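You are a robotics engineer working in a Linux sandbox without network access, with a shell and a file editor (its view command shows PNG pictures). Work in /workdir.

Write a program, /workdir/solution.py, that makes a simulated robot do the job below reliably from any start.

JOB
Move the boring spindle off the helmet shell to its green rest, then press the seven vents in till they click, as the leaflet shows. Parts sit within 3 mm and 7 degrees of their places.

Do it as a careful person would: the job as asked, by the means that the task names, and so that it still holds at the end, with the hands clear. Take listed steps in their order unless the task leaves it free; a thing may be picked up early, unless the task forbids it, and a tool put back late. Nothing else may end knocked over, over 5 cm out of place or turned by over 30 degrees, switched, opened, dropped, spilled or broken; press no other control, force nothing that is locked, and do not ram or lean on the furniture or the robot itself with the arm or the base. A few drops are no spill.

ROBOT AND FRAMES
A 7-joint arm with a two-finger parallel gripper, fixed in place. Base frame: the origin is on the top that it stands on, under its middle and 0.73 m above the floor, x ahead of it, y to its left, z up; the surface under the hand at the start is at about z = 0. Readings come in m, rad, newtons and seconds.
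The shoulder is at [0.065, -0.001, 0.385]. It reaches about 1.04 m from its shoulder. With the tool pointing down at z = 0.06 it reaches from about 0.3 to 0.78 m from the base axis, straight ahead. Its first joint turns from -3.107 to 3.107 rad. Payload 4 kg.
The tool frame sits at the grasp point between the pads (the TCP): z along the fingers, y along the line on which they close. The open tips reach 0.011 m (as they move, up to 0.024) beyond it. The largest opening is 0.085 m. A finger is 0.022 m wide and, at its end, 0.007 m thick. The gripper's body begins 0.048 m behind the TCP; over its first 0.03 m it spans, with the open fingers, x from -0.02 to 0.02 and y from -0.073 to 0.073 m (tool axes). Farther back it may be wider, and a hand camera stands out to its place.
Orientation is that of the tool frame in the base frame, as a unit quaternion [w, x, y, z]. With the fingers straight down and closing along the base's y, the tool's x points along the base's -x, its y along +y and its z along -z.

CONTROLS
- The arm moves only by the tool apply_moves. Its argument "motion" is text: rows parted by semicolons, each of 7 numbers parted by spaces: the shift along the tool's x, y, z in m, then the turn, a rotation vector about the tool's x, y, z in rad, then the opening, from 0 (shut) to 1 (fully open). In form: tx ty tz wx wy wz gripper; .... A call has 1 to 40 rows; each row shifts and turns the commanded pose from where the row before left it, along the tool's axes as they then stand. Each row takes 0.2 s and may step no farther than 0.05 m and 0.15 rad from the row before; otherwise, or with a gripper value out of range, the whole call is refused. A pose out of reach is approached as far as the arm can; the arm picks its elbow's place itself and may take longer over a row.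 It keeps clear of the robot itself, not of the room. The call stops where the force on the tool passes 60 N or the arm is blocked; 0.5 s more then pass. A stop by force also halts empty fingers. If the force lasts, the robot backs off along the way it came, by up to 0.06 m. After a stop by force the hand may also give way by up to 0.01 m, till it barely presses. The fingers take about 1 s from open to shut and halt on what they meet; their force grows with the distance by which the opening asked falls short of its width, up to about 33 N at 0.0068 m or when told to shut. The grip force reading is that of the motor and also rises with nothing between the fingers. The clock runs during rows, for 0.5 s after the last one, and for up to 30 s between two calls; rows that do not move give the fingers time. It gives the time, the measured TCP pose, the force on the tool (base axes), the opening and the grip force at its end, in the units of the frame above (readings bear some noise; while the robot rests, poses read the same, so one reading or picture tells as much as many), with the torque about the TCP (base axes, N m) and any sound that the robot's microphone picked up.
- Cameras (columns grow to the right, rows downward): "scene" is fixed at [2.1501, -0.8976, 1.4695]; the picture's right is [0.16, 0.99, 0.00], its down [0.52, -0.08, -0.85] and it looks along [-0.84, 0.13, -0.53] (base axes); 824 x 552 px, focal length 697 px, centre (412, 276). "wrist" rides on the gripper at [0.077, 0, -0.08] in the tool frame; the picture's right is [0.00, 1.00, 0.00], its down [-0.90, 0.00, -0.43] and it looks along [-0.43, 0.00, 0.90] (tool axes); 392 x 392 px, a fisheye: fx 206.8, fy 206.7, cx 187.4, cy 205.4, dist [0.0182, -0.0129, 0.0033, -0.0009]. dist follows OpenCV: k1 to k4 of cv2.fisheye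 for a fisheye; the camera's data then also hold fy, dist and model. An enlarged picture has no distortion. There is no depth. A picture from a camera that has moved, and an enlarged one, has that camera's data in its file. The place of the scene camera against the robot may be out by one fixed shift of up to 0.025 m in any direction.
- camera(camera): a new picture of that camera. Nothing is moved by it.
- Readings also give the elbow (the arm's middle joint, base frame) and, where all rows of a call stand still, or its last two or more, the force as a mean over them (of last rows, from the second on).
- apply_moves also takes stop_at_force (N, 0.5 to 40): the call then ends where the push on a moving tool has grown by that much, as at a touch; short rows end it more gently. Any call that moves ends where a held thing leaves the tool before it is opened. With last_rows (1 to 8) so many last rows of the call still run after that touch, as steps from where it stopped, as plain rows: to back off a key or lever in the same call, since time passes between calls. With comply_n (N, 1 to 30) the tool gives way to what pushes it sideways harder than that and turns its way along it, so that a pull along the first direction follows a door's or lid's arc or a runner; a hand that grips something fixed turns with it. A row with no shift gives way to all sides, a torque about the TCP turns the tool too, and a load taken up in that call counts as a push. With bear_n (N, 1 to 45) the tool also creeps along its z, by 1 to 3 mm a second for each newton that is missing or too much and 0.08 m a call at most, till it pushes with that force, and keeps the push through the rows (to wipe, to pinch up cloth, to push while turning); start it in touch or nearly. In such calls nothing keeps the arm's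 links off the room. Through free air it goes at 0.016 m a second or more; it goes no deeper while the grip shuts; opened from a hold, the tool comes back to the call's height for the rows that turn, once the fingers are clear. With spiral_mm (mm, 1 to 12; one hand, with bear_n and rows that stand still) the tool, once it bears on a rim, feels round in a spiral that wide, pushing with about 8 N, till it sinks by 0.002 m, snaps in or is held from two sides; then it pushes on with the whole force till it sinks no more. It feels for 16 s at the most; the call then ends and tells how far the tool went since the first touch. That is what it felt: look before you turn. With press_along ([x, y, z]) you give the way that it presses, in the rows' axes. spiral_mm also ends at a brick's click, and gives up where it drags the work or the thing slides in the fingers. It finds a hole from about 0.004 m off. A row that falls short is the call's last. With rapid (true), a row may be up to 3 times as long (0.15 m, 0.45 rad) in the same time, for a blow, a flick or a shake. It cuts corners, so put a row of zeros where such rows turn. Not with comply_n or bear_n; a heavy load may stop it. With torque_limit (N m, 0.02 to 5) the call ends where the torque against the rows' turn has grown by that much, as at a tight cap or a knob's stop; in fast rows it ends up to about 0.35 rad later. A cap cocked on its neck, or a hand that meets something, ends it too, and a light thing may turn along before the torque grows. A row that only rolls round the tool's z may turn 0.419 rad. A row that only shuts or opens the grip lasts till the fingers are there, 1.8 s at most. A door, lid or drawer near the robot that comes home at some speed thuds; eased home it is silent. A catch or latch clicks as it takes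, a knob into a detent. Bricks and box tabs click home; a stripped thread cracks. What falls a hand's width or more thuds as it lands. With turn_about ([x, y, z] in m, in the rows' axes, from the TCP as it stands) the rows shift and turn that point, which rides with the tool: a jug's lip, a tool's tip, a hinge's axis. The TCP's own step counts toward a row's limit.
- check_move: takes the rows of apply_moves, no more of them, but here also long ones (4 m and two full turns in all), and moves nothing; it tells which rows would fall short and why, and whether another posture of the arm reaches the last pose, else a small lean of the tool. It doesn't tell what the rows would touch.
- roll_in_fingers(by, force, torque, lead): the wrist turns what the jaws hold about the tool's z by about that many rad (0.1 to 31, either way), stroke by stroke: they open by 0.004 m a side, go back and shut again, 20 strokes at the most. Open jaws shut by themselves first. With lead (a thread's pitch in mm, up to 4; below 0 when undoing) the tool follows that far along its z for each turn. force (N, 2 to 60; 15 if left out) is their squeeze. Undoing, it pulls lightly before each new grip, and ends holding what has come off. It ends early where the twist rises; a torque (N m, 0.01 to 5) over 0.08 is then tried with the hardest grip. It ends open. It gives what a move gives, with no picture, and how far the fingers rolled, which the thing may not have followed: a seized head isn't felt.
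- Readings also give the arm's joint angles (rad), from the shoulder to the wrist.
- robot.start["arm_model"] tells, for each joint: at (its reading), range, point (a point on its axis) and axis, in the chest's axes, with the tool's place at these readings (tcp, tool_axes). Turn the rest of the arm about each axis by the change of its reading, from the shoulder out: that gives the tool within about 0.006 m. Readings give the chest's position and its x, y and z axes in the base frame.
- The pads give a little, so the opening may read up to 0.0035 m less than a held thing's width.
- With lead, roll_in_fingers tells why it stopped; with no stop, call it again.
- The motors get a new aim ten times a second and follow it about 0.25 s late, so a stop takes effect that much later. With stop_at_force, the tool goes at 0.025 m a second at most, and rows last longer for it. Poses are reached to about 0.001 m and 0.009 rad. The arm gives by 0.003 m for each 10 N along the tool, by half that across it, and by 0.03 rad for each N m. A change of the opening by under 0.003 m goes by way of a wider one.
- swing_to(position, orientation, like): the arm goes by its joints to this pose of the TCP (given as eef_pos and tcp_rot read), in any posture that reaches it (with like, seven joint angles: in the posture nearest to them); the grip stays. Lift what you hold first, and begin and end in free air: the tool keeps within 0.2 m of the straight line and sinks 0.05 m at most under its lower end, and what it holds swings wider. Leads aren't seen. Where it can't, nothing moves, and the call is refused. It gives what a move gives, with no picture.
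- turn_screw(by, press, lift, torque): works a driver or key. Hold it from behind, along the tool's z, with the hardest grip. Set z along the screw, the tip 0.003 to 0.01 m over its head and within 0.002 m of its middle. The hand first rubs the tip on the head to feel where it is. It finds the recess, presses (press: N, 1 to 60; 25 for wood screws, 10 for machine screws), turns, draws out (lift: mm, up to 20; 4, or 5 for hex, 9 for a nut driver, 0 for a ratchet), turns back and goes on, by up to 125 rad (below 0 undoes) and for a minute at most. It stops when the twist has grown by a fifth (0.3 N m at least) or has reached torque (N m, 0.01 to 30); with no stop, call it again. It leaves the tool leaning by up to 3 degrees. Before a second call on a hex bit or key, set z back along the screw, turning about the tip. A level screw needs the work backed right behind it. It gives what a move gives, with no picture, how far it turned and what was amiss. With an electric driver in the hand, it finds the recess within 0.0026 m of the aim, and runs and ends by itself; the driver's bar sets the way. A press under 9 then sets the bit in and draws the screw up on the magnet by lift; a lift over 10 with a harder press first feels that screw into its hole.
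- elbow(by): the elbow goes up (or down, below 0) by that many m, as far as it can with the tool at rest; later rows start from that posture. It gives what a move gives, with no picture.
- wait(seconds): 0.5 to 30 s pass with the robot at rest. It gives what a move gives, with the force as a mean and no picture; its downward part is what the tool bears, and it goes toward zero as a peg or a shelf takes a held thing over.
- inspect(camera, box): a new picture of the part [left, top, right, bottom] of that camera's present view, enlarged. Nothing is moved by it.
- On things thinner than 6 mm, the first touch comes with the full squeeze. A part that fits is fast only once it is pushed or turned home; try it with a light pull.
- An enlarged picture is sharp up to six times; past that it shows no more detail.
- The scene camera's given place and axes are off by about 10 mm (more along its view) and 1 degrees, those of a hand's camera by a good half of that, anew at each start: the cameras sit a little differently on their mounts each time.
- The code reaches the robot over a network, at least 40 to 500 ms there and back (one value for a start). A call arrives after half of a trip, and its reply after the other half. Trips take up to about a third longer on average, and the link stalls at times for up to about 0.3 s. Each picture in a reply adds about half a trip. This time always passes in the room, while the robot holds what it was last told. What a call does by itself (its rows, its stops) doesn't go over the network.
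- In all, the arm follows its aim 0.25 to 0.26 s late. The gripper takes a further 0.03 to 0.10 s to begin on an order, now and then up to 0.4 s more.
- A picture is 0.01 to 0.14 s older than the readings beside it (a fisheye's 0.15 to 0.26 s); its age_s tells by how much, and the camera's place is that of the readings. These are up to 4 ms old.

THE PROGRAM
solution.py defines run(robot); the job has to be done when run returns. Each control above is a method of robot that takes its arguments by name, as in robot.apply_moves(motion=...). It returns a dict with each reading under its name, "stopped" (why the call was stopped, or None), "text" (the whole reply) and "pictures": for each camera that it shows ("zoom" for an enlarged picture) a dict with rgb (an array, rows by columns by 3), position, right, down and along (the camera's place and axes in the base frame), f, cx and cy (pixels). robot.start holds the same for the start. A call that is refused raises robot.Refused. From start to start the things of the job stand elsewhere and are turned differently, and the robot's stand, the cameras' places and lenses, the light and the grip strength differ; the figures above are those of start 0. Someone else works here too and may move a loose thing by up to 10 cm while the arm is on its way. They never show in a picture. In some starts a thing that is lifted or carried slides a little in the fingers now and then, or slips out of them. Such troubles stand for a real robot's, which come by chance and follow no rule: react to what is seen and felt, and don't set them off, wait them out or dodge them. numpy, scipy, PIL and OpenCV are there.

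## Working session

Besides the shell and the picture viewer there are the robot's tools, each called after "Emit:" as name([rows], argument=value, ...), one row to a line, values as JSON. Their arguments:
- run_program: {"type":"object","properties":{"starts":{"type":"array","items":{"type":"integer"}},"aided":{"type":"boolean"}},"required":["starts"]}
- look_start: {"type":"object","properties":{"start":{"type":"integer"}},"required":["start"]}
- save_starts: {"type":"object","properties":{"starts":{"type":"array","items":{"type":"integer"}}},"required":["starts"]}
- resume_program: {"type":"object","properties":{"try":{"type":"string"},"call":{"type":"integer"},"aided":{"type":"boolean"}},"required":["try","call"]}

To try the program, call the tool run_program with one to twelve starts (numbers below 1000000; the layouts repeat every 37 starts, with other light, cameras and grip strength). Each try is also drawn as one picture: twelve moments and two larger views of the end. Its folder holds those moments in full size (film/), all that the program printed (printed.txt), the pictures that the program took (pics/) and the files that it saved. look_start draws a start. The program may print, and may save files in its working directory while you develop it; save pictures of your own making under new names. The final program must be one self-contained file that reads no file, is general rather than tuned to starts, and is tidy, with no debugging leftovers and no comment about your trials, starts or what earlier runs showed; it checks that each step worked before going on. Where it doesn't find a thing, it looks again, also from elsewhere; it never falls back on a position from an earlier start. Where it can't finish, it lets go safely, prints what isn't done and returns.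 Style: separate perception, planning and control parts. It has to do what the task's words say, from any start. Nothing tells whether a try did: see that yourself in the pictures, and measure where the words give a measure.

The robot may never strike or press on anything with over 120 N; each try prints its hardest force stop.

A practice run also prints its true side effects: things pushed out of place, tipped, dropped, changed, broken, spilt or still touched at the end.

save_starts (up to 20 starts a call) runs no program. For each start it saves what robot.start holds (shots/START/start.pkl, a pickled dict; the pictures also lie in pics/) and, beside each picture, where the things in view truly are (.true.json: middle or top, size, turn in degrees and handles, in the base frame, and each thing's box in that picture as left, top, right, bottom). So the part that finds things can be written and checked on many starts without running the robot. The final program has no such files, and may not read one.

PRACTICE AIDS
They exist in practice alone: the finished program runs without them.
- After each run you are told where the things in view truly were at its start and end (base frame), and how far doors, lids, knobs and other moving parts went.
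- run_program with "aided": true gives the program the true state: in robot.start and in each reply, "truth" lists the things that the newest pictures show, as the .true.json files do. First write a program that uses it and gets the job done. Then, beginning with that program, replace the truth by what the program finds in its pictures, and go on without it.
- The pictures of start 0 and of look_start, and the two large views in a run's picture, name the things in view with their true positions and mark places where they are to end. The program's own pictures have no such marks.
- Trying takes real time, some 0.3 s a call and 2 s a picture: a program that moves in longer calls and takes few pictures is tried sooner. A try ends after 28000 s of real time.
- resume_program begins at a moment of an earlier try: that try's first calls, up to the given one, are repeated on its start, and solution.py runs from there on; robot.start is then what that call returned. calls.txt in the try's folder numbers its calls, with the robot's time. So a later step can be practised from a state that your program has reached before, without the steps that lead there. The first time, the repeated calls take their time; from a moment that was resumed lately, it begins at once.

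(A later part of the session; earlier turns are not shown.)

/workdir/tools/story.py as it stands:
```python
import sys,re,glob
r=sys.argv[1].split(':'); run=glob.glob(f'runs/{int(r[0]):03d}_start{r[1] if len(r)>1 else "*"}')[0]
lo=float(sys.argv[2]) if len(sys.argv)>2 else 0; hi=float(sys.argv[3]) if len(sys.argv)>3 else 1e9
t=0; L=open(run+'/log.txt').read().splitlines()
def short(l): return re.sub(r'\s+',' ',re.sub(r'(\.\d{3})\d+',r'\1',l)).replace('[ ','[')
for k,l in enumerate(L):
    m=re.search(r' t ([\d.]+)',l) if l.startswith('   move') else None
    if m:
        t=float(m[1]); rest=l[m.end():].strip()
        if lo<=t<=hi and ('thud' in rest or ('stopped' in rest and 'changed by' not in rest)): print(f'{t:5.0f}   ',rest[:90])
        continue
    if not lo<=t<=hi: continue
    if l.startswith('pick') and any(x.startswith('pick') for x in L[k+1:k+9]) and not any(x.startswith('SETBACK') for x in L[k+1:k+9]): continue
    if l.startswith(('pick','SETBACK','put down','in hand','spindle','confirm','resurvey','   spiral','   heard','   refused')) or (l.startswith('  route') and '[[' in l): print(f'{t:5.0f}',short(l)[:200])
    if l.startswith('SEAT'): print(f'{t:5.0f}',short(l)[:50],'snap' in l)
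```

```bash
cd /workdir; python tools/story.py 19:6 480 | head -60; echo; tail -30 runs/019_start6/log.txt | cut -c1-250; echo ======; python tools/story.py 19:20 | head -50
```

```text
  486 pick blue [0.534 -0.191 0.026] [0.003 0.000 -1. ] cost 9.935 held [-0.007 -0. 0.023] [-0.865 0. 0.501] 0.042 J [0.200 -0.084 0.026]
  493 in hand 0.83 [-0.006 0.000 0.021] [-0.864 -0. 0.503] expected [-0.007 -0. 0.023] [-0.865 0. 0.501] | true blu err [-0.7 0.9 -0.9] tilt 180 (mine 180) yaw -61.0
  493  route 4 [[0.21, -0.09, 0.05], [0.18, -0.05, 0.07], [0.15, -0.08, 0.07], [0.18, -0.08, 0.07], [0.2, -0.08, 0.05]]
  508 put down [0.534 -0.191 0.033 ] [-1. -0.000 0. ]
  508 in hand 0.75 [-0.005 0.000 0.022] [-0.864 -0. 0.503] expected [-0.006 0.000 0.021] [-0.864 -0. 0.503] | true blu err [-0.1 0.4 -0.4] tilt 90 (mine 90) yaw -90.0
  535 pick blue [0.535 -0.191 0.032] [-1. 0.001 0.009] cost 4.096 held [0.001 -0. 0.019] [0.813 0. -0.581] 0.042 J [0.200 -0.084 0.032]
  543 in hand 0.87 [0.001 -0.000 0.017] [0.814 0.001 -0.580] expected [0.001 -0. 0.019] [0.813 0. -0.581] | true blu err [-0. -0.7 -0.9] tilt 90 (mine 90) yaw -90.0
  543  route 4 [[0.2, -0.09, 0.05], [0.18, -0.11, 0.07], [0.12, -0.14, 0.07], [0.17, -0.08, 0.08], [0.17, -0.08, 0.06]]
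  561 put down [0.516 -0.174 0.036] [0. 0. 1.]
  561 in hand 0.9 [0.001 0.000 0.016] [0.807 -0.007 -0.589] expected [0.001 -0.000 0.017] [0.814 0.001 -0.580] | true blu err [-0.2 0.9 -0.7] tilt 0 (mine 1) yaw -132.0
  585 pick blue [0.517 -0.174 0.035] [-0.009 0.012 0.999] cost 0.819 held [-0.008 -0. 0.019] [0.356 0. -0.934] 0.042 J [0.175 -0.084 0.035]
  592 in hand 0.88 [-0.007 0.000 0.018] [0.353 0. -0.935] expected [-0.008 -0. 0.019] [0.356 0. -0.934] | true blu err [-0.5 0.7 -1.2] tilt 0 (mine 1) yaw -131.0
  592  route 2 [[0.17, -0.08, 0.06], [0.07, -0.02, 0.32], [-0.01, 0.08, 0.21]]
  600 in hand 0.64 [-0.007 0. 0.018] [0.346 -0.000 -0.938] expected [-0.007 0.000 0.018] [0.353 0. -0.935] | true blu err [0.3 -0. -1.1] tilt 32 (mine 32) yaw -126.0
  616 SEAT 0.46 blue [0.077 1.257 1.132] proud 0.001 til True
  633 pick red [0.729 -0.228 0.025] [-0.019 0.035 0.999] cost 0.693 held [-0.004 -0. 0.019] [0.039 -0. -0.999] 0.042 J [0.364 0.026 0.025]
  640 in hand 0.82 [-0.004 0.000 0.019] [0.019 -0. -0.999] expected [-0.004 -0. 0.019] [0.039 -0. -0.999] | true red err [-0.5 0.9 0.2] tilt 0 (mine 1) yaw -85.0
  640  route 4 [[0.36, 0.03, 0.05], [0.33, -0.05, 0.07], [0.3, -0.08, 0.07], [0.15, -0.0, 0.25], [-0.0, 0.05, 0.23]]
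  652 in hand 0.56 [-0.003 0.000 0.019] [0.012 0.003 -0.999] expected [-0.004 0.000 0.019] [0.019 -0. -0.999] | true red err [0.3 0.6 0.2] tilt 32 (mine 31) yaw -165.0
  669 SEAT 0.39 red [0.906 -0.345 0.362] proud 0.000 til True
  686 pick red [0.296 0.251 0.022 ] [-0.639 0.768 -0.009] cost 4.051 held [0.001 -0. 0.019] [0.824 -0. -0.565] 0.042 J [-0.281 0.060 0.022 ]
  694 in hand 0.83 [0.000 -0.000 0.016] [0.819 -0.005 -0.572] expected [0.001 -0. 0.019] [0.824 -0. -0.565] | true red err [-0.5 -0.2 0.2] tilt 90 (mine 90) yaw -140.0
  694  route 4 [[-0.29, 0.06, 0.04], [-0.24, 0.01, 0.07], [-0.21, 0.04, 0.07], [-0.27, 0.13, 0.07], [-0.3, 0.12, 0.05]]
  706 SETBACK what was held slipped out of the fingers
  726 pick red [0.358 0.175 0.023] [-0.551 -0.667 0.500] cost 18.824 held [-0. -0.002 0.016 ] [0.144 -0.853 -0.500] 0.042 J [-0.183 0.050 0.023]
  733 pick red [0.358 0.175 0.023] [-0.552 -0.664 0.503] cost 18.574 held [0. -0.002 0.016 ] [0.146 -0.851 -0.503] 0.042 J [-0.183 0.050 0.023]
  740 in hand 0.79 [-0.000 -0.003 0.015] [0.144 -0.851 -0.503] expected [0. -0.002 0.016 ] [0.146 -0.851 -0.503] | true red err [-0.7 -0.3 -0. ] tilt 60 (mine 60) yaw -33.0
  740 SETBACK there was no free way to go
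  740 SETBACK there was no free way to go
  740 SETBACK there was no free way to go
  740 SETBACK there was no free way to go
  740 SETBACK there was no free way to go
  740 SETBACK there was no free way to go
  740 SETBACK there was no free way to go
  740 SETBACK there was no free way to go
  740 SETBACK there was no free way to go
  740 SETBACK there was no free way to go
  740 SETBACK there was no free way to go
  740 SETBACK there was no free way to go
  740 SETBACK there was no free way to go
  740 SETBACK there was no free way to go
  740 SETBACK there was no free way to go
  740 SETBACK there was no free way to go

   move [0.3385 0.2093 0.1403] miss [-0.1 -1.7 -0.7] F [0.5, -0.2, -0.6] w 0.042 q [0.86, 0.707, -0.342, 2.286, 1.349, 0.782, 1.881] t 708.9 
  tile [0.3114 0.1741 0.0289] 80 of 996
  saw red 0.87 [0.3588 0.1751 0.023 ] [-0.5515 -0.6671  0.5008] | true red err [ 0.3 -0.9 -0.2] tilt 61 (mine 60) yaw -33.0
  route 1 None
   like [ 0.1753  0.755  -0.5     2.1924  0.9362  0.4202  1.1718] off 0.020000000000000018
   move [0.3599 0.1775 0.0948] miss [0.4291 0.0812 0.2875] F [-0.2, 0.0, 0.3] w 0.042 q [0.188, 0.764, -0.48, 2.178, 0.929, 0.415, 1.18] t 725.5 
pick red [0.3584 0.1751 0.0238] [-0.5515 -0.6671  0.5008] cost 18.82428491277731 held [-0.     -0.0029  0.016 ] [ 0.1441 -0.8535 -0.5008] 0.042 J [-0.1838  0.0502  0.0238]
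  saw red 0.81 [0.3591 0.1751 0.023 ] [-0.5527 -0.6644  0.5031] | true red err [ 0.5 -0.9 -0.3] tilt 61 (mine 60) yaw -33.0
   move [0.3601 0.1778 0.0948] miss [-0.1023  0.033   0.0657] F [0.3, 1.1, -0.1] w 0.042 q [0.19, 0.764, -0.48, 2.178, 0.93, 0.415, 1.18] t 732.9 
pick red [0.3587 0.1753 0.0238] [-0.5527 -0.6644  0.5031] cost 18.57405832745667 held [ 0.     -0.0028  0.016 ] [ 0.1465 -0.8517 -0.5031] 0.042 J [-0.1839  0.0505  0.0238]
   move [0.3601 0.1778 0.0398] miss [-0.4023 -0.167  -1.1343] F [-0.9, 0.6, 0.1] w 0.042 q [0.354, 0.88, -0.246, 2.18, 1.101, 0.216, 1.011] t 736.4 
   move [0.3601 0.1778 0.0398] miss [-0.2023 -0.267  -0.6343] F [0.1, -0.2, 0.1] w 0.0267 q [0.354, 0.878, -0.244, 2.18, 1.101, 0.215, 1.011] t 737.9 
   move [0.3601 0.1778 0.0688] miss [-0.1023 -0.567  -0.4343] F [-0.6, -0.2, -0.4] w 0.0267 q [0.26, 0.819, -0.379, 2.183, 1.016, 0.328, 1.101] t 739.6 
in hand 0.79 [-0.0005 -0.0031  0.0158] [ 0.1449 -0.8517 -0.5035] expected [ 0.     -0.0028  0.016 ] [ 0.1465 -0.8517 -0.5031] | true red err [-0.7 -0.3 -0. ] tilt 60 (mine 60) yaw -33.0
SETBACK there was no free way to go
SETBACK there was no free way to go
SETBACK there was no free way to go
SETBACK there was no free way to go
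SETBACK there was no free way to go
SETBACK there was no free way to go
SETBACK there was no free way to go
SETBACK there was no free way to go
SETBACK there was no free way to go
SETBACK there was no free way to go
SETBACK there was no free way to go
SETBACK there was no free way to go
SETBACK there was no free way to go
SETBACK there was no free way to go
SETBACK there was no free way to go
SETBACK there was no free way to go
======
   52 pick spindle 0.189 [0. 0. 0.112] [0. 0. -1.] 0.085
   52 confirm spindle 0.716 [-0.001 -0.000 -0.003] 1.488
   64 spindle in hand 0.62 [1.963 1.642 112.015] [-1.065 -0.803 ] centre [0.263 0.325 0.290] 1.241 [([0.263, 0.326, 0.291], 0.0, 0)] [0.01, 0.04, -0.03]
   64  route 1 [[-0.0, -0.0, 0.32], [0.19, 0.09, 0.28]]
   69 spindle in hand 0.72 [1.688 0.601 112.098] [-1.061 -0.359] centre [0.455 0.412 0.252] 0.448 [([0.455, 0.413, 0.254], 0.0, 1)] [0.03, 0.01, -0.01]
   73 spindle in hand 0.7 [1.833 0.923 112.073] [-1.297 -0.506] centre [0.456 0.411 0.232] 0.159 [([0.456, 0.412, 0.233], 0.0, 1)] [-0.02, 0.0, 0.02]
   78 spindle in hand 0.77 [1.603 0.304 112.224] [-0.973 -0.271] centre [0.456 0.412 0.205] 0.186 [([0.456, 0.413, 0.206], 0.0, 1)] [-0.02, -0.07, -0.03]
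   84 confirm spindle 0.762 [-0.001 0.000 -0.000] 0.605
  133 pick white [0.068 0.392 0.026] [0.159 0.006 0.987] cost 1.899 held [0.007 0. 0.02 ] [-0.409 0. -0.912] 0.042 J [-0.195 0.064 0.026]
  140 pick white [0.068 0.392 0.026] [0.168 -0.004 0.985] cost 1.306 held [0.008 0. 0.02 ] [-0.418 0. -0.908] 0.042 J [-0.195 0.064 0.026]
  145 SETBACK the grip on the vent failed
  158 pick white [0.074 0.366 0.016] [0.011 -0.010 -0.999] cost 12.947 held [0.005 0. 0.020] [0.073 0. 0.997] 0.042 J [-0.188 0.039 0.016]
  165 in hand 0.6 [0.005 -0.000 0.020] [0.075 0.013 0.997] expected [0.005 0. 0.020] [0.073 0. 0.997] | true whi err [-0.2 -0.4 -0.4] tilt 180 (mine 179) yaw 134.0
  165  route 2 [[-0.19, 0.04, 0.04], [-0.24, 0.07, 0.07], [-0.29, 0.12, 0.04]]
  179 put down [-0.036 0.442 0.017] [0. 0. -1.]
  179 in hand 0.58 [0.005 -0.000 0.020] [0.076 0.013 0.997 ] expected [0.005 -0.000 0.020] [0.075 0.013 0.997] | true whi err [-0.6 -0.1 -0.2] tilt 179 (mine 180) yaw 151.0
  204 pick white [-0.035 0.443 0.016] [-0.017 -0.005 -0.999] cost 12.799 held [0.009 0. 0.020] [0.324 -0. 0.945] 0.042 J [-0.298 0.115 0.016]
  211 in hand 0.64 [0.008 0.000 0.021] [0.334 0. 0.942] expected [0.009 0. 0.020] [0.324 -0. 0.945] | true whi err [0.3 -0. -0.4] tilt 180 (mine 179) yaw 151.0
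  218 put down [-0.036 0.442 0.017] [0. 0. -1.]
  218 in hand 0.69 [0.008 0.000 0.021] [0.333 -0.003 0.942] expected [0.008 0.000 0.021] [0.334 0. 0.942] | true whi err [0.4 -0.2 0.4] tilt 180 (mine 180) yaw 148.0
  239 pick white [-0.035 0.442 0.016] [-0.018 -0.001 -0.999] cost 12.825 held [0.009 -0. 0.020] [0.325 0. 0.945] 0.042 J [-0.299 0.114 0.016]
  246 in hand 0.69 [0.007 0.000 0.021] [0.335 0. 0.942 ] expected [0.009 -0. 0.020] [0.325 0. 0.945] | true whi err [1. 0.5 -0. ] tilt 180 (mine 179) yaw 148.0
  253 put down [-0.036 0.442 0.017] [0. 0. -1.]
  253 in hand 0.66 [0.007 -0.000 0.021] [0.334 0.000 0.942] expected [0.007 0.000 0.021] [0.335 0. 0.942 ] | true whi err [1.2 -0.1 0.4] tilt 180 (mine 180) yaw 159.0
  275 pick white [-0.035 0.442 0.016] [-0.022 -0.001 -0.999] cost 12.815 held [0.009 0. 0.020] [0.321 0. 0.947 ] 0.042 J [-0.299 0.115 0.016]
  282 in hand 0.66 [0.008 -0.000 0.022] [0.327 0.004 0.944] expected [0.009 0. 0.020] [0.321 0. 0.947 ] | true whi err [1.1 -0.4 0.4] tilt 180 (mine 179) yaw 158.0
  290 put down [-0.036 0.442 0.017] [0. 0. -1.]
  290 in hand 0.66 [0.008 0. 0.022] [0.328 0.004 0.944] expected [0.008 -0.000 0.022] [0.327 0.004 0.944] | true whi err [0.5 0.4 0. ] tilt 180 (mine 180) yaw 171.0
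  313 pick white [-0.035 0.443 0.016] [-0.018 -0.000 -0.999] cost 12.842 held [0.009 -0. 0.020] [0.324 0. 0.945] 0.042 J [-0.299 0.115 0.016]
  319 in hand 0.67 [0.008 0.000 0.02 ] [0.337 -0.008 0.941] expected [0.009 -0. 0.020] [0.324 0. 0.945] | true whi err [1.2 0.5 -0. ] tilt 180 (mine 180) yaw 171.0
  327 put down [-0.036 0.442 0.017] [0. 0. -1.]
  327 in hand 0.68 [0.008 0.000 0.020] [0.337 -0.008 0.941] expected [0.008 0.000 0.02 ] [0.337 -0.008 0.941] | true whi err [0.8 -0.2 0.1] tilt 180 (mine 180) yaw -177.0
  348 pick white [-0.035 0.443 0.016] [-0.019 -0.001 -0.999] cost 12.829 held [0.009 -0. 0.020] [0.323 0. 0.946] 0.042 J [-0.298 0.115 0.016]
  355 in hand 0.68 [0.007 -0.000 0.022 ] [0.333 0. 0.942] expected [0.009 -0. 0.020] [0.323 0. 0.946] | true whi err [0.9 -0.4 -0.1] tilt 180 (mine 180) yaw -177.0
  362 put down [-0.036 0.442 0.017] [0. 0. -1.]
  362 in hand 0.66 [0.007 -0.000 0.021] [0.333 0.003 0.942] expected [0.007 -0.000 0.022 ] [0.333 0. 0.942] | true whi err [0.9 -0.4 0.2] tilt 180 (mine 180) yaw -167.0
  384 pick white [-0.034 0.442 0.016] [-0.019 -0.001 -0.999] cost 12.821 held [0.009 -0. 0.020] [0.324 0. 0.946 ] 0.042 J [-0.298 0.114 0.016]
  391 in hand 0.66 [0.008 0.000 0.021] [0.337 0.000 0.941] expected [0.009 -0. 0.020] [0.324 0. 0.946 ] | true whi err [0.4 0.4 -0. ] tilt 180 (mine 180) yaw -167.0
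  398 put down [-0.036 0.442 0.017] [0. 0. -1.]
  398 in hand 0.66 [0.008 -0.000 0.021] [0.338 0.000 0.941] expected [0.008 0.000 0.021] [0.337 0.000 0.941] | true whi err [0.3 -0.6 -0. ] tilt 180 (mine 180) yaw -155.0
  420 pick white [-0.035 0.442 0.016] [-0.019 -0.002 -0.999] cost 12.819 held [0.009 0. 0.020] [0.323 -0. 0.946] 0.042 J [-0.299 0.114 0.016]
  427 in hand 0.68 [0.008 0.000 0.020] [0.336 0. 0.941] expected [0.009 0. 0.020] [0.323 -0. 0.946] | true whi err [0.7 -0.2 0.2] tilt 180 (mine 179) yaw -155.0
  434 put down [-0.036 0.442 0.017] [0. 0. -1.]
  434 in hand 0.69 [0.008 -0.000 0.020] [0.337 -0. 0.941] expected [0.008 0.000 0.020] [0.336 0. 0.941] | true whi err [0.8 -0.5 -0.6] tilt 180 (mine 180) yaw -146.0
  456 pick white [-0.035 0.442 0.016] [-0.020 -0.001 -0.999] cost 12.814 held [0.009 -0. 0.020] [0.322 0. 0.946] 0.042 J [-0.299 0.114 0.016]
  463 in hand 0.67 [0.008 0. 0.022] [0.333 -0. 0.942] expected [0.009 -0. 0.020] [0.322 0. 0.946] | true whi err [0.4 -0.1 0.2] tilt 180 (mine 180) yaw -146.0
  470 put down [-0.036 0.442 0.017] [0. 0. -1.]
  470 in hand 0.65 [0.008 -0. 0.021] [0.334 0. 0.942] expected [0.008 0. 0.022] [0.333 -0. 0.942] | true whi err [0.5 -0.3 0. ] tilt 179 (mine 180) yaw -135.0
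  493 pick white [-0.035 0.443 0.016] [-0.018 -0.000 -0.999] cost 12.834 held [0.009 -0. 0.020] [0.324 0. 0.945] 0.042 J [-0.298 0.115 0.016]
  500 in hand 0.66 [0.008 -0.000 0.021] [0.335 -0.000 0.942] expected [0.009 -0. 0.020] [0.324 0. 0.945] | true whi err [1. -0.1 0.2] tilt 180 (mine 180) yaw -135.0
```

```bash
cd /workdir && for s in 20 12 16 22; do echo "== $s"; grep -B9 -A8 -m1 "grip on the vent failed" runs/019_start$s/log.txt | sed 's/q \[[^]]*\]//' | cut -c1-260; done
```

```text
== 20
  route 1 None
   like [ 1.4382  0.8104 -0.5     2.0313  1.0394  0.7284  0.4503] off 0.013638726030835824
   move [0.0557 0.3916 0.1006] miss [-0.1942  0.1722  0.3213] F [0.0, -0.8, 0.5] w 0.0426  t 133.1 
pick white [0.0683 0.3921 0.0263] [0.1594 0.0061 0.9872] cost 1.8999386137813232 held [0.007 0.    0.02 ] [-0.4096  0.     -0.9123] 0.042 J [-0.1952  0.0646  0.0263]
  saw white 0.79 [0.0682 0.392  0.0261] [ 0.1687 -0.0043  0.9857] | true whi err [ 0.4  0.1 -0.3] tilt 10 (mine 10) yaw -98.0
   move [0.0564 0.3923 0.1009] miss [ 0.4411 -0.5397  0.3271] F [1.1, -0.3, -0.3] w 0.0426  t 140.5 
pick white [0.068  0.392  0.0264] [ 0.1687 -0.0043  0.9857] cost 1.3062049591983744 held [0.008 0.    0.02 ] [-0.4181  0.     -0.9084] 0.042 J [-0.1955  0.0645  0.0264]
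   move [0.0706 0.392  0.0477] miss [-1.7893  0.1213  6.5531] F [-0.2, 0.0, 1.1] w 0.0428  t 144.2 stopped in row 11: the force on the tool changed by as much 
   move [0.0564 0.3923 0.1009] miss [-1.1589 -0.2397 -0.6729] F [-0.5, 0.2, 0.6] w 0.0424  t 145.4 
SETBACK the grip on the vent failed
  route 2 None
   like [ 1.4386  0.7658 -0.4995  2.007   0.9344  0.7644  0.4862] off 0.015973518863519498
   move [0.0552 0.3921 0.1202] miss [-0.1997 -0.0061  0.504 ] F [-1.1, 0.4, -0.1] w 0.0424  t 147.6 
   like [ 1.1726  0.8038 -0.5     1.9509  0.5658  0.6064  0.5577] off 0.020216497261549837
   move [0.0714 0.3976 0.1031] miss [0.0046 0.4919 0.3168] F [-0.9, 0.1, -0.8] w 0.0424  t 149.7 
pick white [0.068  0.392  0.0264] [ 0.1687 -0.0043  0.9857] cost 1.8536143832460372 held [-0.    -0.     0.022] [-0.1467  0.     -0.9892] 0.042 J [-0.1955  0.0645  0.0264]
  saw white 0.67 [0.0749 0.3665 0.0166] [ 0.0116 -0.0107 -0.9999] | true whi err [-0.2  0.5  0.1] tilt 180 (mine 179) yaw 134.0
  route 1 None
== 12
   move [0.3683 0.0905 0.0919] miss [-0.58   -0.2191  0.299 ] F [0.9, -1.1, -0.3] w 0.0424  t 142.0 
pick white [0.3664 0.0966 0.0158] [-0.0398  0.0431  0.9983] cost 1.9325361497694837 held [0.007 0.    0.021] [-0.2292  0.     -0.9734] 0.042 J [-0.046  -0.1805  0.0158]
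  saw white 0.86 [0.3664 0.0976 0.0153] [ 0.0073 -0.0103  0.9999] | true whi err [ 0.3 -0.3 -0.2] tilt 0 (mine 1) yaw 78.0
   move [0.3673 0.0935 0.09  ] miss [ 0.3436 -0.2392  0.4833] F [0.2, 0.4, 1.0] w 0.0424  t 149.0 
pick white [0.3664 0.0975 0.0156] [ 0.0073 -0.0103  0.9999] cost 1.0584907387200744 held [ 0.009 -0.     0.019] [-0.1629 -0.     -0.9866] 0.042 J [-0.046  -0.1797  0.0156]
   move [0.3661 0.103  0.0359] miss [ 0.3329  0.6783 -0.5534] F [0.0, -0.4, 0.7] w 0.0424  t 152.1 
   move [0.3661 0.103  0.0359] miss [ 0.2329  0.6783 -0.6534] F [0.6, 0.3, 0.4] w 0.0  t 153.5 
   move [0.3661 0.103  0.0359] miss [ 0.2329  0.6783 -0.6534] F [-0.2, -0.5, 0.4] w 0.0421  t 155.0 
   move [0.3673 0.0935 0.09  ] miss [-0.7564 -0.3392 -0.7167] F [0.0, 0.3, 0.2] w 0.0421  t 156.2 
SETBACK the grip on the vent failed
   move [0.3662 0.0978 0.0919] miss [ 0.2671 -0.0543 -0.8005] F [-0.1, 0.4, 0.1] w 0.0421  t 158.8 
pick white [0.3664 0.0975 0.0156] [ 0.0073 -0.0103  0.9999] cost 1.5123122986386268 held [ 0.007 -0.     0.021] [-0.0746 -0.     -0.9972] 0.042 J [-0.046  -0.1797  0.0156]
SETBACK the vent has been moved
  tile [0.4002 0.06   0.0156] 69 of 992
  saw yellow 0.79 [0.4569 0.0722 0.0074] [ 0.0075 -0.0041 -1.    ] | true yel err [-0.2 -0.8  0.9] tilt 180 (mine 180) yaw -82.0
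  route 2 None
   like [ 0.4916  0.52    0.3802  2.3805 -0.7515  0.4997  0.0713] off 0.020590723540903244
   move [0.2985 0.0973 0.148 ] miss [ 0.2618  0.1284 -0.0842] F [0.7, 0.1, -0.2] w 0.0421  t 171.7 
== 16
   like [ 1.0544  0.754  -0.2431  2.1777  0.6153  0.9052  1.6437] off 0.025892635316905444
   move [0.2226 0.1573 0.1387] miss [ 0.19    0.2781 -0.3161] F [0.2, -0.1, -0.2] w 0.0423  t 676.9 
   like [ 0.7242  0.7705 -0.5     2.3262  0.9443  0.5766  2.6936] off 0.018464960092757443
   move [0.2053 0.1923 0.0933] miss [ 0.3802 -0.3239  0.189 ] F [-0.7, 0.1, 0.8] w 0.0423  t 680.9 
pick red [0.2061 0.1721 0.0216] [-0.0244  0.658  -0.7526] cost 9.455248733060778 held [ 0.001  -0.      0.0195] [-0.8308  0.      0.5565] 0.042 J [-0.1562 -0.1557  0.0216]
   move [0.2058 0.1781 0.0402] miss [ 0.252   0.3014 -0.8851] F [0.0, -0.5, 0.5] w 0.0423  t 684.1 
   move [0.2058 0.1781 0.0402] miss [ 0.452   0.5014 -0.6851] F [0.4, 0.9, 0.7] w 0.0  t 685.6 
   move [0.2058 0.1781 0.0402] miss [ 0.452   0.5014 -0.7851] F [0.5, 0.9, 0.2] w 0.0421  t 687.1 
   move [0.2053 0.1923 0.0933] miss [-0.0198 -1.1239  0.989 ] F [-0.3, 0.0, -0.4] w 0.0421  t 688.4 
SETBACK the grip on the vent failed
  route 2 None
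   refused [ 1.4739  0.3155  0.3764  2.3588 -0.5311  0.5087  1.7152]
   move [0.1985 0.1776 0.1074] miss [-0.5483 -0.5518  0.786 ] F [0.9, 0.2, 0.0] w 0.0421  t 690.9 
   move [0.1899 0.1719 0.1206] miss [-0.3976 -0.0522 -0.3688] F [0.1, -0.1, 0.0] w 0.0421  t 692.4 
   move [0.1798 0.1739 0.133 ] miss [ 0.475  -0.5693  0.6248] F [-0.3, -1.3, -0.4] w 0.0421  t 694.1 
   move [0.1691 0.1832 0.1446] miss [1.1498 0.3026 0.5689] F [0.3, 0.3, -0.7] w 0.0421  t 695.7 
   move [0.1584 0.1992 0.1562] miss [-0.0659 -0.3341 -0.509 ] F [0.4, -0.5, 0.3] w 0.0421  t 697.5 
   move [0.1485 0.2211 0.1689] miss [ 0.1822  0.8817 -0.3505] F [0.3, -0.2, 0.4] w 0.0421  t 699.4 
== 22
   move [0.5888 0.1372 0.0896] miss [-0.1531 -0.4312 -0.5153] F [0.5, -0.5, -0.5] w 0.0422  t 342.8 
pick blue [0.5858 0.1315 0.0159] [0.0313 0.0598 0.9977] cost 0.9175931419197135 held [-0.    -0.     0.019] [ 0.0197  0.     -0.9998] 0.042 J [ 0.1734 -0.196   0.0159]
  saw blue 0.85 [0.5868 0.132  0.0153] [-0.004  -0.0057  1.    ] | true blu err [-0.2  0.  -0.2] tilt 0 (mine 0) yaw 165.0
   move [0.5868 0.1319 0.0895] miss [ 0.4293 -0.2339  0.5556] F [-0.2, -0.1, 1.0] w 0.0422  t 349.6 
pick blue [0.5868 0.1319 0.0155] [-0.004  -0.0057  1.    ] cost 0.6482186146937566 held [ 0.    -0.     0.019] [ 0.007 -0.    -1.   ] 0.042 J [ 0.1744 -0.1955  0.0155]
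   move [0.5868 0.1319 0.0345] miss [ 0.0293 -0.0339 -0.4444] F [-0.6, 0.1, 0.1] w 0.0422  t 352.6 
   move [0.5868 0.1319 0.0345] miss [ 0.3293  0.0661 -0.1444] F [-0.3, -0.5, 0.0] w 0.0  t 354.1 
   move [0.5868 0.1319 0.0345] miss [ 0.2293  0.0661 -0.1444] F [-0.2, -0.3, -0.1] w 0.0422  t 355.6 
   move [0.5868 0.1319 0.0895] miss [-0.6707  0.2661 -0.0444] F [-0.3, -0.1, -0.1] w 0.0422  t 356.8 
SETBACK the grip on the vent failed
  route 2 None
   like [ 0.2462  0.892   0.      1.4995  0.0017  0.7467 -1.9019] off 0.02185592073057574
   move [0.5865 0.132  0.1095] miss [0.2875 0.0444 0.156 ] F [1.4, 0.5, -0.2] w 0.0422  t 360.5 
   like [ 0.2462  0.9275  0.      1.5032  0.0017  0.7076 -1.902 ] off 0.025744276744334972
   move [0.5865 0.132  0.0895] miss [ 0.1875 -0.0556 -0.344 ] F [-0.3, -0.6, 0.4] w 0.0422  t 361.5 
pick blue [0.5868 0.1319 0.0155] [-0.004  -0.0057  1.    ] cost 0.7949383254921522 held [0.    0.    0.019] [ 0.0061 -0.     -1.    ] 0.042 J [ 0.1744 -0.1955  0.0155]
  saw white 0.4 [0.5517 0.1658 0.0268] [0.9862 0.1655 0.0057] | true blu err [50.3 47.1 15.8] tilt 0 (mine 90) yaw 165.0
SETBACK the vent has been moved
```

```bash
cd /workdir && python tools/story.py 19:16 560 | cut -c1-220; grep -n -B32 -A22 -m1 "grip on the vent failed" runs/019_start16/log.txt | cut -c1-200; grep -c refused runs/019*/log.txt
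```

```text
  566 put down [0.037 0.443 0.026] [0. 0. 1.]
  566 in hand 0.89 [0.001 -0.000 0.019] [0.820 0.010 -0.571] expected [0.001 -0.000 0.019] [0.819 0.010 -0.573] | true blu err [1.5 -0.2 -0.5] tilt 0 (mine 0) yaw 175.0
  586 pick blue [0.037 0.442 0.025] [-0.008 -0.009 0.999] cost 0.773 held [-0.009 -0. 0.019] [0.185 -0. -0.982] 0.042 J [-0.325 0.114 0.025]
  592 in hand 0.81 [-0.008 -0.000 0.019] [0.185 0.013 -0.982] expected [-0.009 -0. 0.019] [0.185 -0. -0.982] | true blu err [0.5 -0.6 0.1] tilt 1 (mine 1) yaw 175.0
  592  route 1 [[-0.33, 0.11, 0.05], [-0.01, 0.08, 0.2]]
  599 in hand 0.74 [-0.008 -0.000 0.018] [0.193 0.013 -0.980] expected [-0.008 -0.000 0.019] [0.185 0.013 -0.982] | true blu err [1.4 -0.2 -0.2] tilt 32 (mine 33) yaw 93.0
  611 SEAT 0.46 blue [-0.331 0.684 0.333] proud 0.000 ti True
  630 pick red [0.433 0.144 0.015] [0.003 0.007 1. ] cost 0.962 held [-0.009 0. 0.019] [0.181 0. -0.983] 0.042 J [0.071 -0.182 0.015]
  636 in hand 0.85 [-0.008 -0.001 0.018] [0.192 0. -0.981] expected [-0.009 0. 0.019] [0.181 0. -0.983] | true red err [1.1 -0.9 -0.3] tilt 1 (mine 1) yaw -147.0
  636  route 3 [[0.07, -0.18, 0.04], [0.18, -0.14, 0.07], [0.11, -0.05, 0.22], [0.0, 0.05, 0.23]]
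  644 in hand 0.64 [-0.008 -0.001 0.018] [0.194 0. -0.981] expected [-0.008 -0.001 0.018] [0.192 0. -0.981] | true red err [0.4 -1.6 0.1] tilt 30 (mine 30) yaw -140.0
  657 SEAT 0.44 red [0.255 -0.267 0.537] proud 0.000 til True
  667 pick red [0.218 0.148 0.016] [-0.011 0.250 0.968] cost 2.686 held [0.009 -0. 0.02 ] [-0.380 0. -0.924] 0.042 J [-0.144 -0.179 0.016]
  681 pick red [0.206 0.172 0.021] [-0.024 0.658 -0.752] cost 9.455 held [0.001 -0. 0.019] [-0.830 0. 0.556] 0.042 J [-0.156 -0.155 0.021]
  688 SETBACK the grip on the vent failed
  688  refused [1.473 0.315 0.376 2.358 -0.531 0.508 1.715]
  707 pick red [0.206 0.172 0.021] [-0.024 0.658 -0.752] cost 10.553 held [-0.003 -0. 0.018] [0.779 -0. 0.626] 0.042 J [-0.156 -0.155 0.021]
  718 pick red [0.217 0.149 0.015] [-0.004 0.016 0.999] cost 2.153 held [0.009 -0. 0.021] [-0.485 -0. -0.874] 0.042 J [-0.145 -0.178 0.015]
  724 in hand 0.81 [0.008 -0.001 0.023] [-0.493 -0.003 -0.869] expected [0.009 -0. 0.021] [-0.485 -0. -0.874] | true red err [0.1 -1.4 0.7] tilt 0 (mine 1) yaw 136.0
  724  route 6 [[-0.15, -0.18, 0.05], [-0.15, -0.15, 0.09], [-0.18, -0.12, 0.11], [-0.24, -0.05, 0.07], [-0.17, 0.07, 0.12], [-0.02, 0.13, 0.23], [0.01, 0.04, 0.24]]
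  738 in hand 0.8 [0.009 -0.000 0.024 ] [-0.493 -0.003 -0.869] expected [0.008 -0.001 0.023] [-0.493 -0.003 -0.869] | true red err [0.6 -0.3 1.2] tilt 29 (mine 29) yaw 167.0
  750 SEAT 0.51 red [-0.416 -0.069 -0.919] proud -0.000  True
425-mouth [-0.0795  0.263   7.7437] [0.9, 0.0, 1.9]
426-   move [0.4223 0.2947 0.1909] miss [ 1.3117 -1.3158  4.3087] F [2.0, -2.5, 7.3] w 0.0241 q [0.265, 0.778, -0.017, 1.693, -0.731, 1.047, 1.712] t 650.0 
427-   move [0.4193 0.2974 0.184 ] miss [ 2.7428 -2.8091  7.505 ] F [0.7, -7.2, 17.3] w 0.0241 q [0.265, 0.789, -0.021, 1.695, -0.733, 1.042, 1.714] t 652.5   snap
428-pushed 0.00045448362374221336  snap
429-   move [0.422  0.2946 0.1915] miss [-0.1 -0.1  0. ] F [2.4, 0.5, 1.1] w 0.0241 q [0.262, 0.785, -0.024, 1.698, -0.735, 1.037, 1.717] t 653.4 
430-   move [0.422  0.2946 0.1915] miss [-1.  -0.3 -0.5] F [-0.5, -0.2, -0.5] w 0.0365 q [0.262, 0.785, -0.024, 1.702, -0.735, 1.035, 1.719] t 654.6 
431-   move [0.4412 0.2779 0.234 ] miss [-0.8324  0.5172 -0.6932] F [-1.0, 0.2, 0.0] w 0.0365 q [0.234, 0.73, -0.007, 1.627, -0.684, 1.157, 1.655] t 655.6 
432-   move [0.4412 0.2779 0.234 ] miss [-0.9324  0.9172 -0.7932] F [0.1, -0.2, 0.7] w 0.0423 q [0.234, 0.731, -0.007, 1.627, -0.684, 1.157, 1.655] t 656.7 
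433-SEAT 0.44 red [ 0.2554 -0.2671  0.5373] proud 0.0006498489155126266 tilt 1.11487177238195 [ 0.0511 -0.0309  0.1732] [ 0.3696 -0.3529  0.8596]  snap | true red err [-0.4  0.5  0.8] tilt 31 (mine 30
434-  route 3 None
435-   like [ 0.3714  0.3344 -0.0072  1.8855 -0.7072  1.194   1.4747] off 0.06077576011098479
436-   move [0.3134 0.302  0.3496] miss [ 0.1308  0.4234 -0.1378] F [-1.1, 0.4, -0.1] w 0.0423 q [0.321, 0.337, -0.068, 1.883, -0.691, 1.182, 1.459] t 662.0 
437-   like [1.3906 0.7991 0.     2.0782 0.4217 0.856  0.4012] off 0.009308400704263808
438-   move [0.1955 0.2099 0.1233] miss [-0.1793  0.0573 -0.2178] F [-0.3, -0.4, 0.8] w 0.0423 q [1.382, 0.798, -0.009, 2.08, 0.431, 0.855, 0.393] t 666.1 
439-   like [1.3476 0.8979 0.     2.1473 0.5356 0.7033 0.3011] off 0.007876197785831984
440-   move [0.2063 0.1829 0.0827] miss [-0.2596  0.4238  0.017 ] F [0.0, 0.0, 0.2] w 0.0423 q [1.351, 0.899, 0.007, 2.143, 0.529, 0.705, 0.309] t 667.4 
441-pick red [0.218  0.1482 0.0166] [-0.0116  0.2503  0.9681] cost 2.6860734853819697 held [ 0.009 -0.     0.02 ] [-0.3805  0.     -0.9248] 0.042 J [-0.1442 -0.1796  0.0166]
442-  saw red 0.35 [0.208  0.1682 0.0187] [-0.0244  0.658  -0.7526] | true red err [-9.9 16.2 11.1] tilt 0 (mine 139) yaw 136.0
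443-  route 4 None
444-   like [1.355  0.842  0.0074 2.1527 0.5009 0.7456 0.3438] off 0.01608309197231883
445-   move [0.2061 0.1835 0.1028] miss [ 0.499  -0.2     0.1001] F [-0.4, -0.2, -0.2] w 0.0423 q [1.34, 0.841, -0.007, 2.154, 0.517, 0.75, 0.33] t 671.5 
446-   like [ 1.2207  0.6475 -0.1363  2.371   0.5645  0.594   1.2344] off 0.014724585684307012
447-   move [0.1729 0.1574 0.13  ] miss [0.2017 0.219  0.2642] F [-0.2, -0.4, -0.1] w 0.0423 q [1.206, 0.651, -0.147, 2.365, 0.574, 0.599, 1.23] t 674.9 
448-   like [ 1.0544  0.754  -0.2431  2.1777  0.6153  0.9052  1.6437] off 0.025892635316905444
449-   move [0.2226 0.1573 0.1387] miss [ 0.19    0.2781 -0.3161] F [0.2, -0.1, -0.2] w 0.0423 q [1.035, 0.768, -0.269, 2.168, 0.637, 0.918, 1.621] t 676.9 
450-   like [ 0.7242  0.7705 -0.5     2.3262  0.9443  0.5766  2.6936] off 0.018464960092757443
451-   move [0.2053 0.1923 0.0933] miss [ 0.3802 -0.3239  0.189 ] F [-0.7, 0.1, 0.8] w 0.0423 q [0.716, 0.789, -0.506, 2.311, 0.958, 0.586, 2.686] t 680.9 
452-pick red [0.2061 0.1721 0.0216] [-0.0244  0.658  -0.7526] cost 9.455248733060778 held [ 0.001  -0.      0.0195] [-0.8308  0.      0.5565] 0.042 J [-0.1562 -0.1557  0.0216]
453-   move [0.2058 0.1781 0.0402] miss [ 0.252   0.3014 -0.8851] F [0.0, -0.5, 0.5] w 0.0423 q [0.833, 0.922, -0.305, 2.342, 1.241, 0.401, 2.44] t 684.1 
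454-   move [0.2058 0.1781 0.0402] miss [ 0.452   0.5014 -0.6851] F [0.4, 0.9, 0.7] w 0.0 q [0.833, 0.922, -0.305, 2.342, 1.241, 0.401, 2.438] t 685.6 
455-   move [0.2058 0.1781 0.0402] miss [ 0.452   0.5014 -0.7851] F [0.5, 0.9, 0.2] w 0.0421 q [0.833, 0.922, -0.305, 2.342, 1.241, 0.401, 2.438] t 687.1 
456-   move [0.2053 0.1923 0.0933] miss [-0.0198 -1.1239  0.989 ] F [-0.3, 0.0, -0.4] w 0.0421 q [0.719, 0.782, -0.501, 2.316, 0.956, 0.581, 2.688] t 688.4 
457:SETBACK the grip on the vent failed
458-  route 2 None
459-   refused [ 1.4739  0.3155  0.3764  2.3588 -0.5311  0.5087  1.7152]
460-   move [0.1985 0.1776 0.1074] miss [-0.5483 -0.5518  0.786 ] F [0.9, 0.2, 0.0] w 0.0421 q [0.757, 0.74, -0.471, 2.323, 0.834, 0.613, 2.492] t 690.9 
461-   move [0.1899 0.1719 0.1206] miss [-0.3976 -0.0522 -0.3688] F [0.1, -0.1, 0.0] w 0.0421 q [0.798, 0.695, -0.438, 2.328, 0.721, 0.62, 2.285] t 692.4 
462-   move [0.1798 0.1739 0.133 ] miss [ 0.475  -0.5693  0.6248] F [-0.3, -1.3, -0.4] w 0.0421 q [0.843, 0.635, -0.386, 2.332, 0.583, 0.614, 2.11] t 694.1 
463-   move [0.1691 0.1832 0.1446] miss [1.1498 0.3026 0.5689] F [0.3, 0.3, -0.7] w 0.0421 q [0.869, 0.578, -0.361, 2.33, 0.466, 0.604, 1.92] t 695.7 
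464-   move [0.1584 0.1992 0.1562] miss [-0.0659 -0.3341 -0.509 ] F [0.4, -0.5, 0.3] w 0.0421 q [0.899, 0.518, -0.337, 2.337, 0.351, 0.572, 1.721] t 697.5 
465-   move [0.1485 0.2211 0.1689] miss [ 0.1822  0.8817 -0.3505] F [0.3, -0.2, 0.4] w 0.0421 q [0.908, 0.456, -0.325, 2.335, 0.22, 0.539, 1.543] t 699.4 
466-   move [0.1402 0.2477 0.1839] miss [0.2462 0.4275 0.3059] F [-1.3, -0.1, -0.2] w 0.0421 q [0.916, 0.386, -0.314, 2.344, 0.089, 0.489, 1.365] t 701.5 
467-   move [0.1338 0.2774 0.2026] miss [ 1.061  -0.3895 -1.0764] F [0.2, -0.3, -0.5] w 0.0421 q [0.922, 0.319, -0.291, 2.353, -0.094, 0.431, 1.246] t 703.8 
468-   like [ 1.4013  0.7413  0.5     2.4096 -0.8564  0.3058  1.4636] off 0.05036842546288467
469-   move [0.2055 0.1878 0.0935] miss [ 0.1121  0.1034 -0.0708] F [0.0, -0.4, -0.6] w 0.0421 q [1.381, 0.719, 0.475, 2.424, -0.806, 0.286, 1.421] t 706.6 
470-pick red [0.2061 0.1721 0.0216] [-0.0244  0.658  -0.7526] cost 10.553142561700046 held [-0.003  -0.      0.0185] [ 0.7792 -0.      0.6268] 0.042 J [-0.1562 -0.1557  0.0216]
471-  saw red 0.91 [0.2171 0.1488 0.0145] [-0.0049  0.0164  0.9999] | true red err [-0.9 -0.3 -1. ] tilt 0 (mine 1) yaw 136.0
472-  route 3 None
473-   like [ 1.1335  0.5791  0.3141  2.2271 -0.3151  0.6663  0.865 ] off 0.014135935729095661
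474-   move [0.2047 0.2015 0.1494] miss [0.0579 0.0185 0.2795] F [0.5, -0.8, -0.2] w 0.0421 q [1.127, 0.565, 0.311, 2.241, -0.309, 0.66, 0.866] t 713.8 
475-   like [1.2641 0.7766 0.     2.211  0.4806 0.656  0.1424] off 0.022354381323842376
476-   move [0.2082 0.1789 0.1064] miss [-0.3159 -0.1491  0.2417] F [-0.3, 0.0, -0.4] w 0.0421 q [1.251, 0.777, -0.016, 2.211, 0.501, 0.663, 0.12] t 717.0 
477-   like [1.2641 0.8353 0.     2.2071 0.5164 0.6078 0.0979] off 0.005165950653477136
478-   move [0.2082 0.1789 0.0864] miss [0.0841 0.4509 0.2417] F [-0.9, 0.0, 1.1] w 0.0421 q [1.264, 0.836, 0.002, 2.204, 0.52, 0.613, 0.096] t 718.0 
479-pick red [0.217  0.1498 0.0156] [-0.0049  0.0164  0.9999] cost 2.15306838006415 held [ 0.009  -0.      0.0215] [-0.4851 -0.     -0.8745] 0.042 J [-0.1452 -0.178   0.0156]
runs/019_start11/log.txt:0
runs/019_start12/log.txt:2
runs/019_start13/log.txt:0
runs/019_start16/log.txt:1
runs/019_start17/log.txt:1
runs/019_start18/log.txt:0
runs/019_start20/log.txt:0
runs/019_start22/log.txt:1
runs/019_start24/log.txt:0
runs/019_start4/log.txt:0
runs/019_start6/log.txt:0
runs/019_start7/log.txt:0
```

```bash
cd /workdir && awk '$0 ~ /66[6-9]\./' runs/019_start16/calls.txt | cut -c1-150; cat tools/show.py
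```

```text
364 666.1 s swing_to
365 667.4 s swing_to
366 667.6 s check_move
367 668.7 s wait
368 668.9 s inspect
import sys,glob
from PIL import Image,ImageDraw
r=sys.argv[1].split(':'); run=glob.glob(f'runs/{int(r[0]):03d}_start{r[1] if len(r)>1 else "*"}')[0]; a,b=int(sys.argv[2]),int(sys.argv[3]); cols=int(sys.argv[4]) if len(sys.argv)>4 else 5; sz=int(sys.argv[5]) if len(sys.argv)>5 else 300
fs=[f for f in sorted(glob.glob(run+'/pics/*.png'),key=lambda f:int(f.split('/')[-1].split('_')[0])) if a<=int(f.split('/')[-1].split('_')[0])<=b]
W=Image.new('RGB',(sz*cols,sz*((len(fs)+cols-1)//cols)))
for k,f in enumerate(fs):
    i=Image.open(f).convert('RGB'); s=min(i.size); i=i.crop(((i.width-s)//2,0,(i.width+s)//2,s)).resize((sz,sz),Image.LANCZOS)
    ImageDraw.Draw(i).text((3,3),f.split('/')[-1],fill=(255,0,255)); W.paste(i,(sz*(k%cols),sz*(k//cols)))
W.save('view/a.png')
```

```bash
cd /workdir && python tools/show.py 19:16 360 372 2 500
```

```text
(no output)
```

View /workdir/view/a.png

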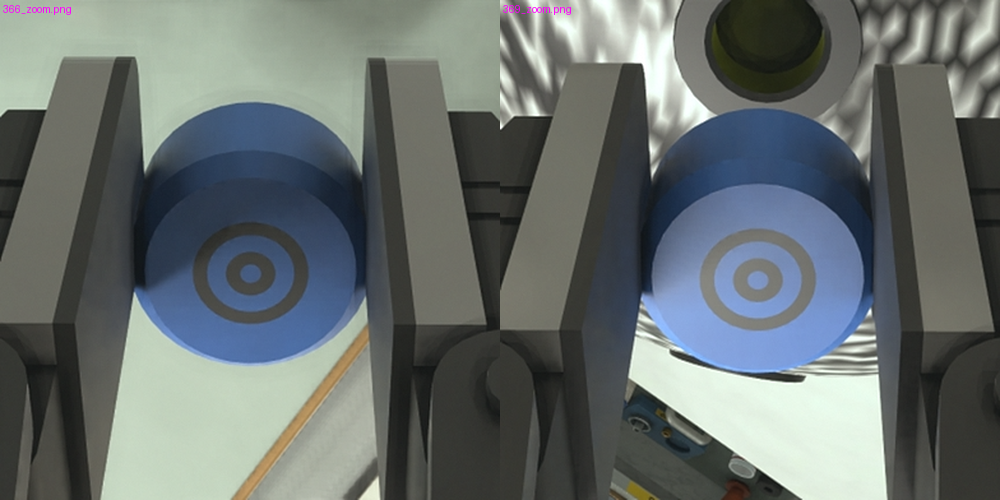

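```bash
cd /workdir && ls runs/019_start16/pics/*.png | tail -9; python tools/show.py 19:16 405 460 4 400
```

```text
runs/019_start16/pics/384_zoom.png
runs/019_start16/pics/391_zoom.png
runs/019_start16/pics/398_zoom.png
runs/019_start16/pics/407_zoom.png
runs/019_start16/pics/413_zoom.png
runs/019_start16/pics/444_zoom.png
runs/019_start16/pics/454_zoom.png
runs/019_start16/pics/463_zoom.png
runs/019_start16/pics/472_zoom.png
```

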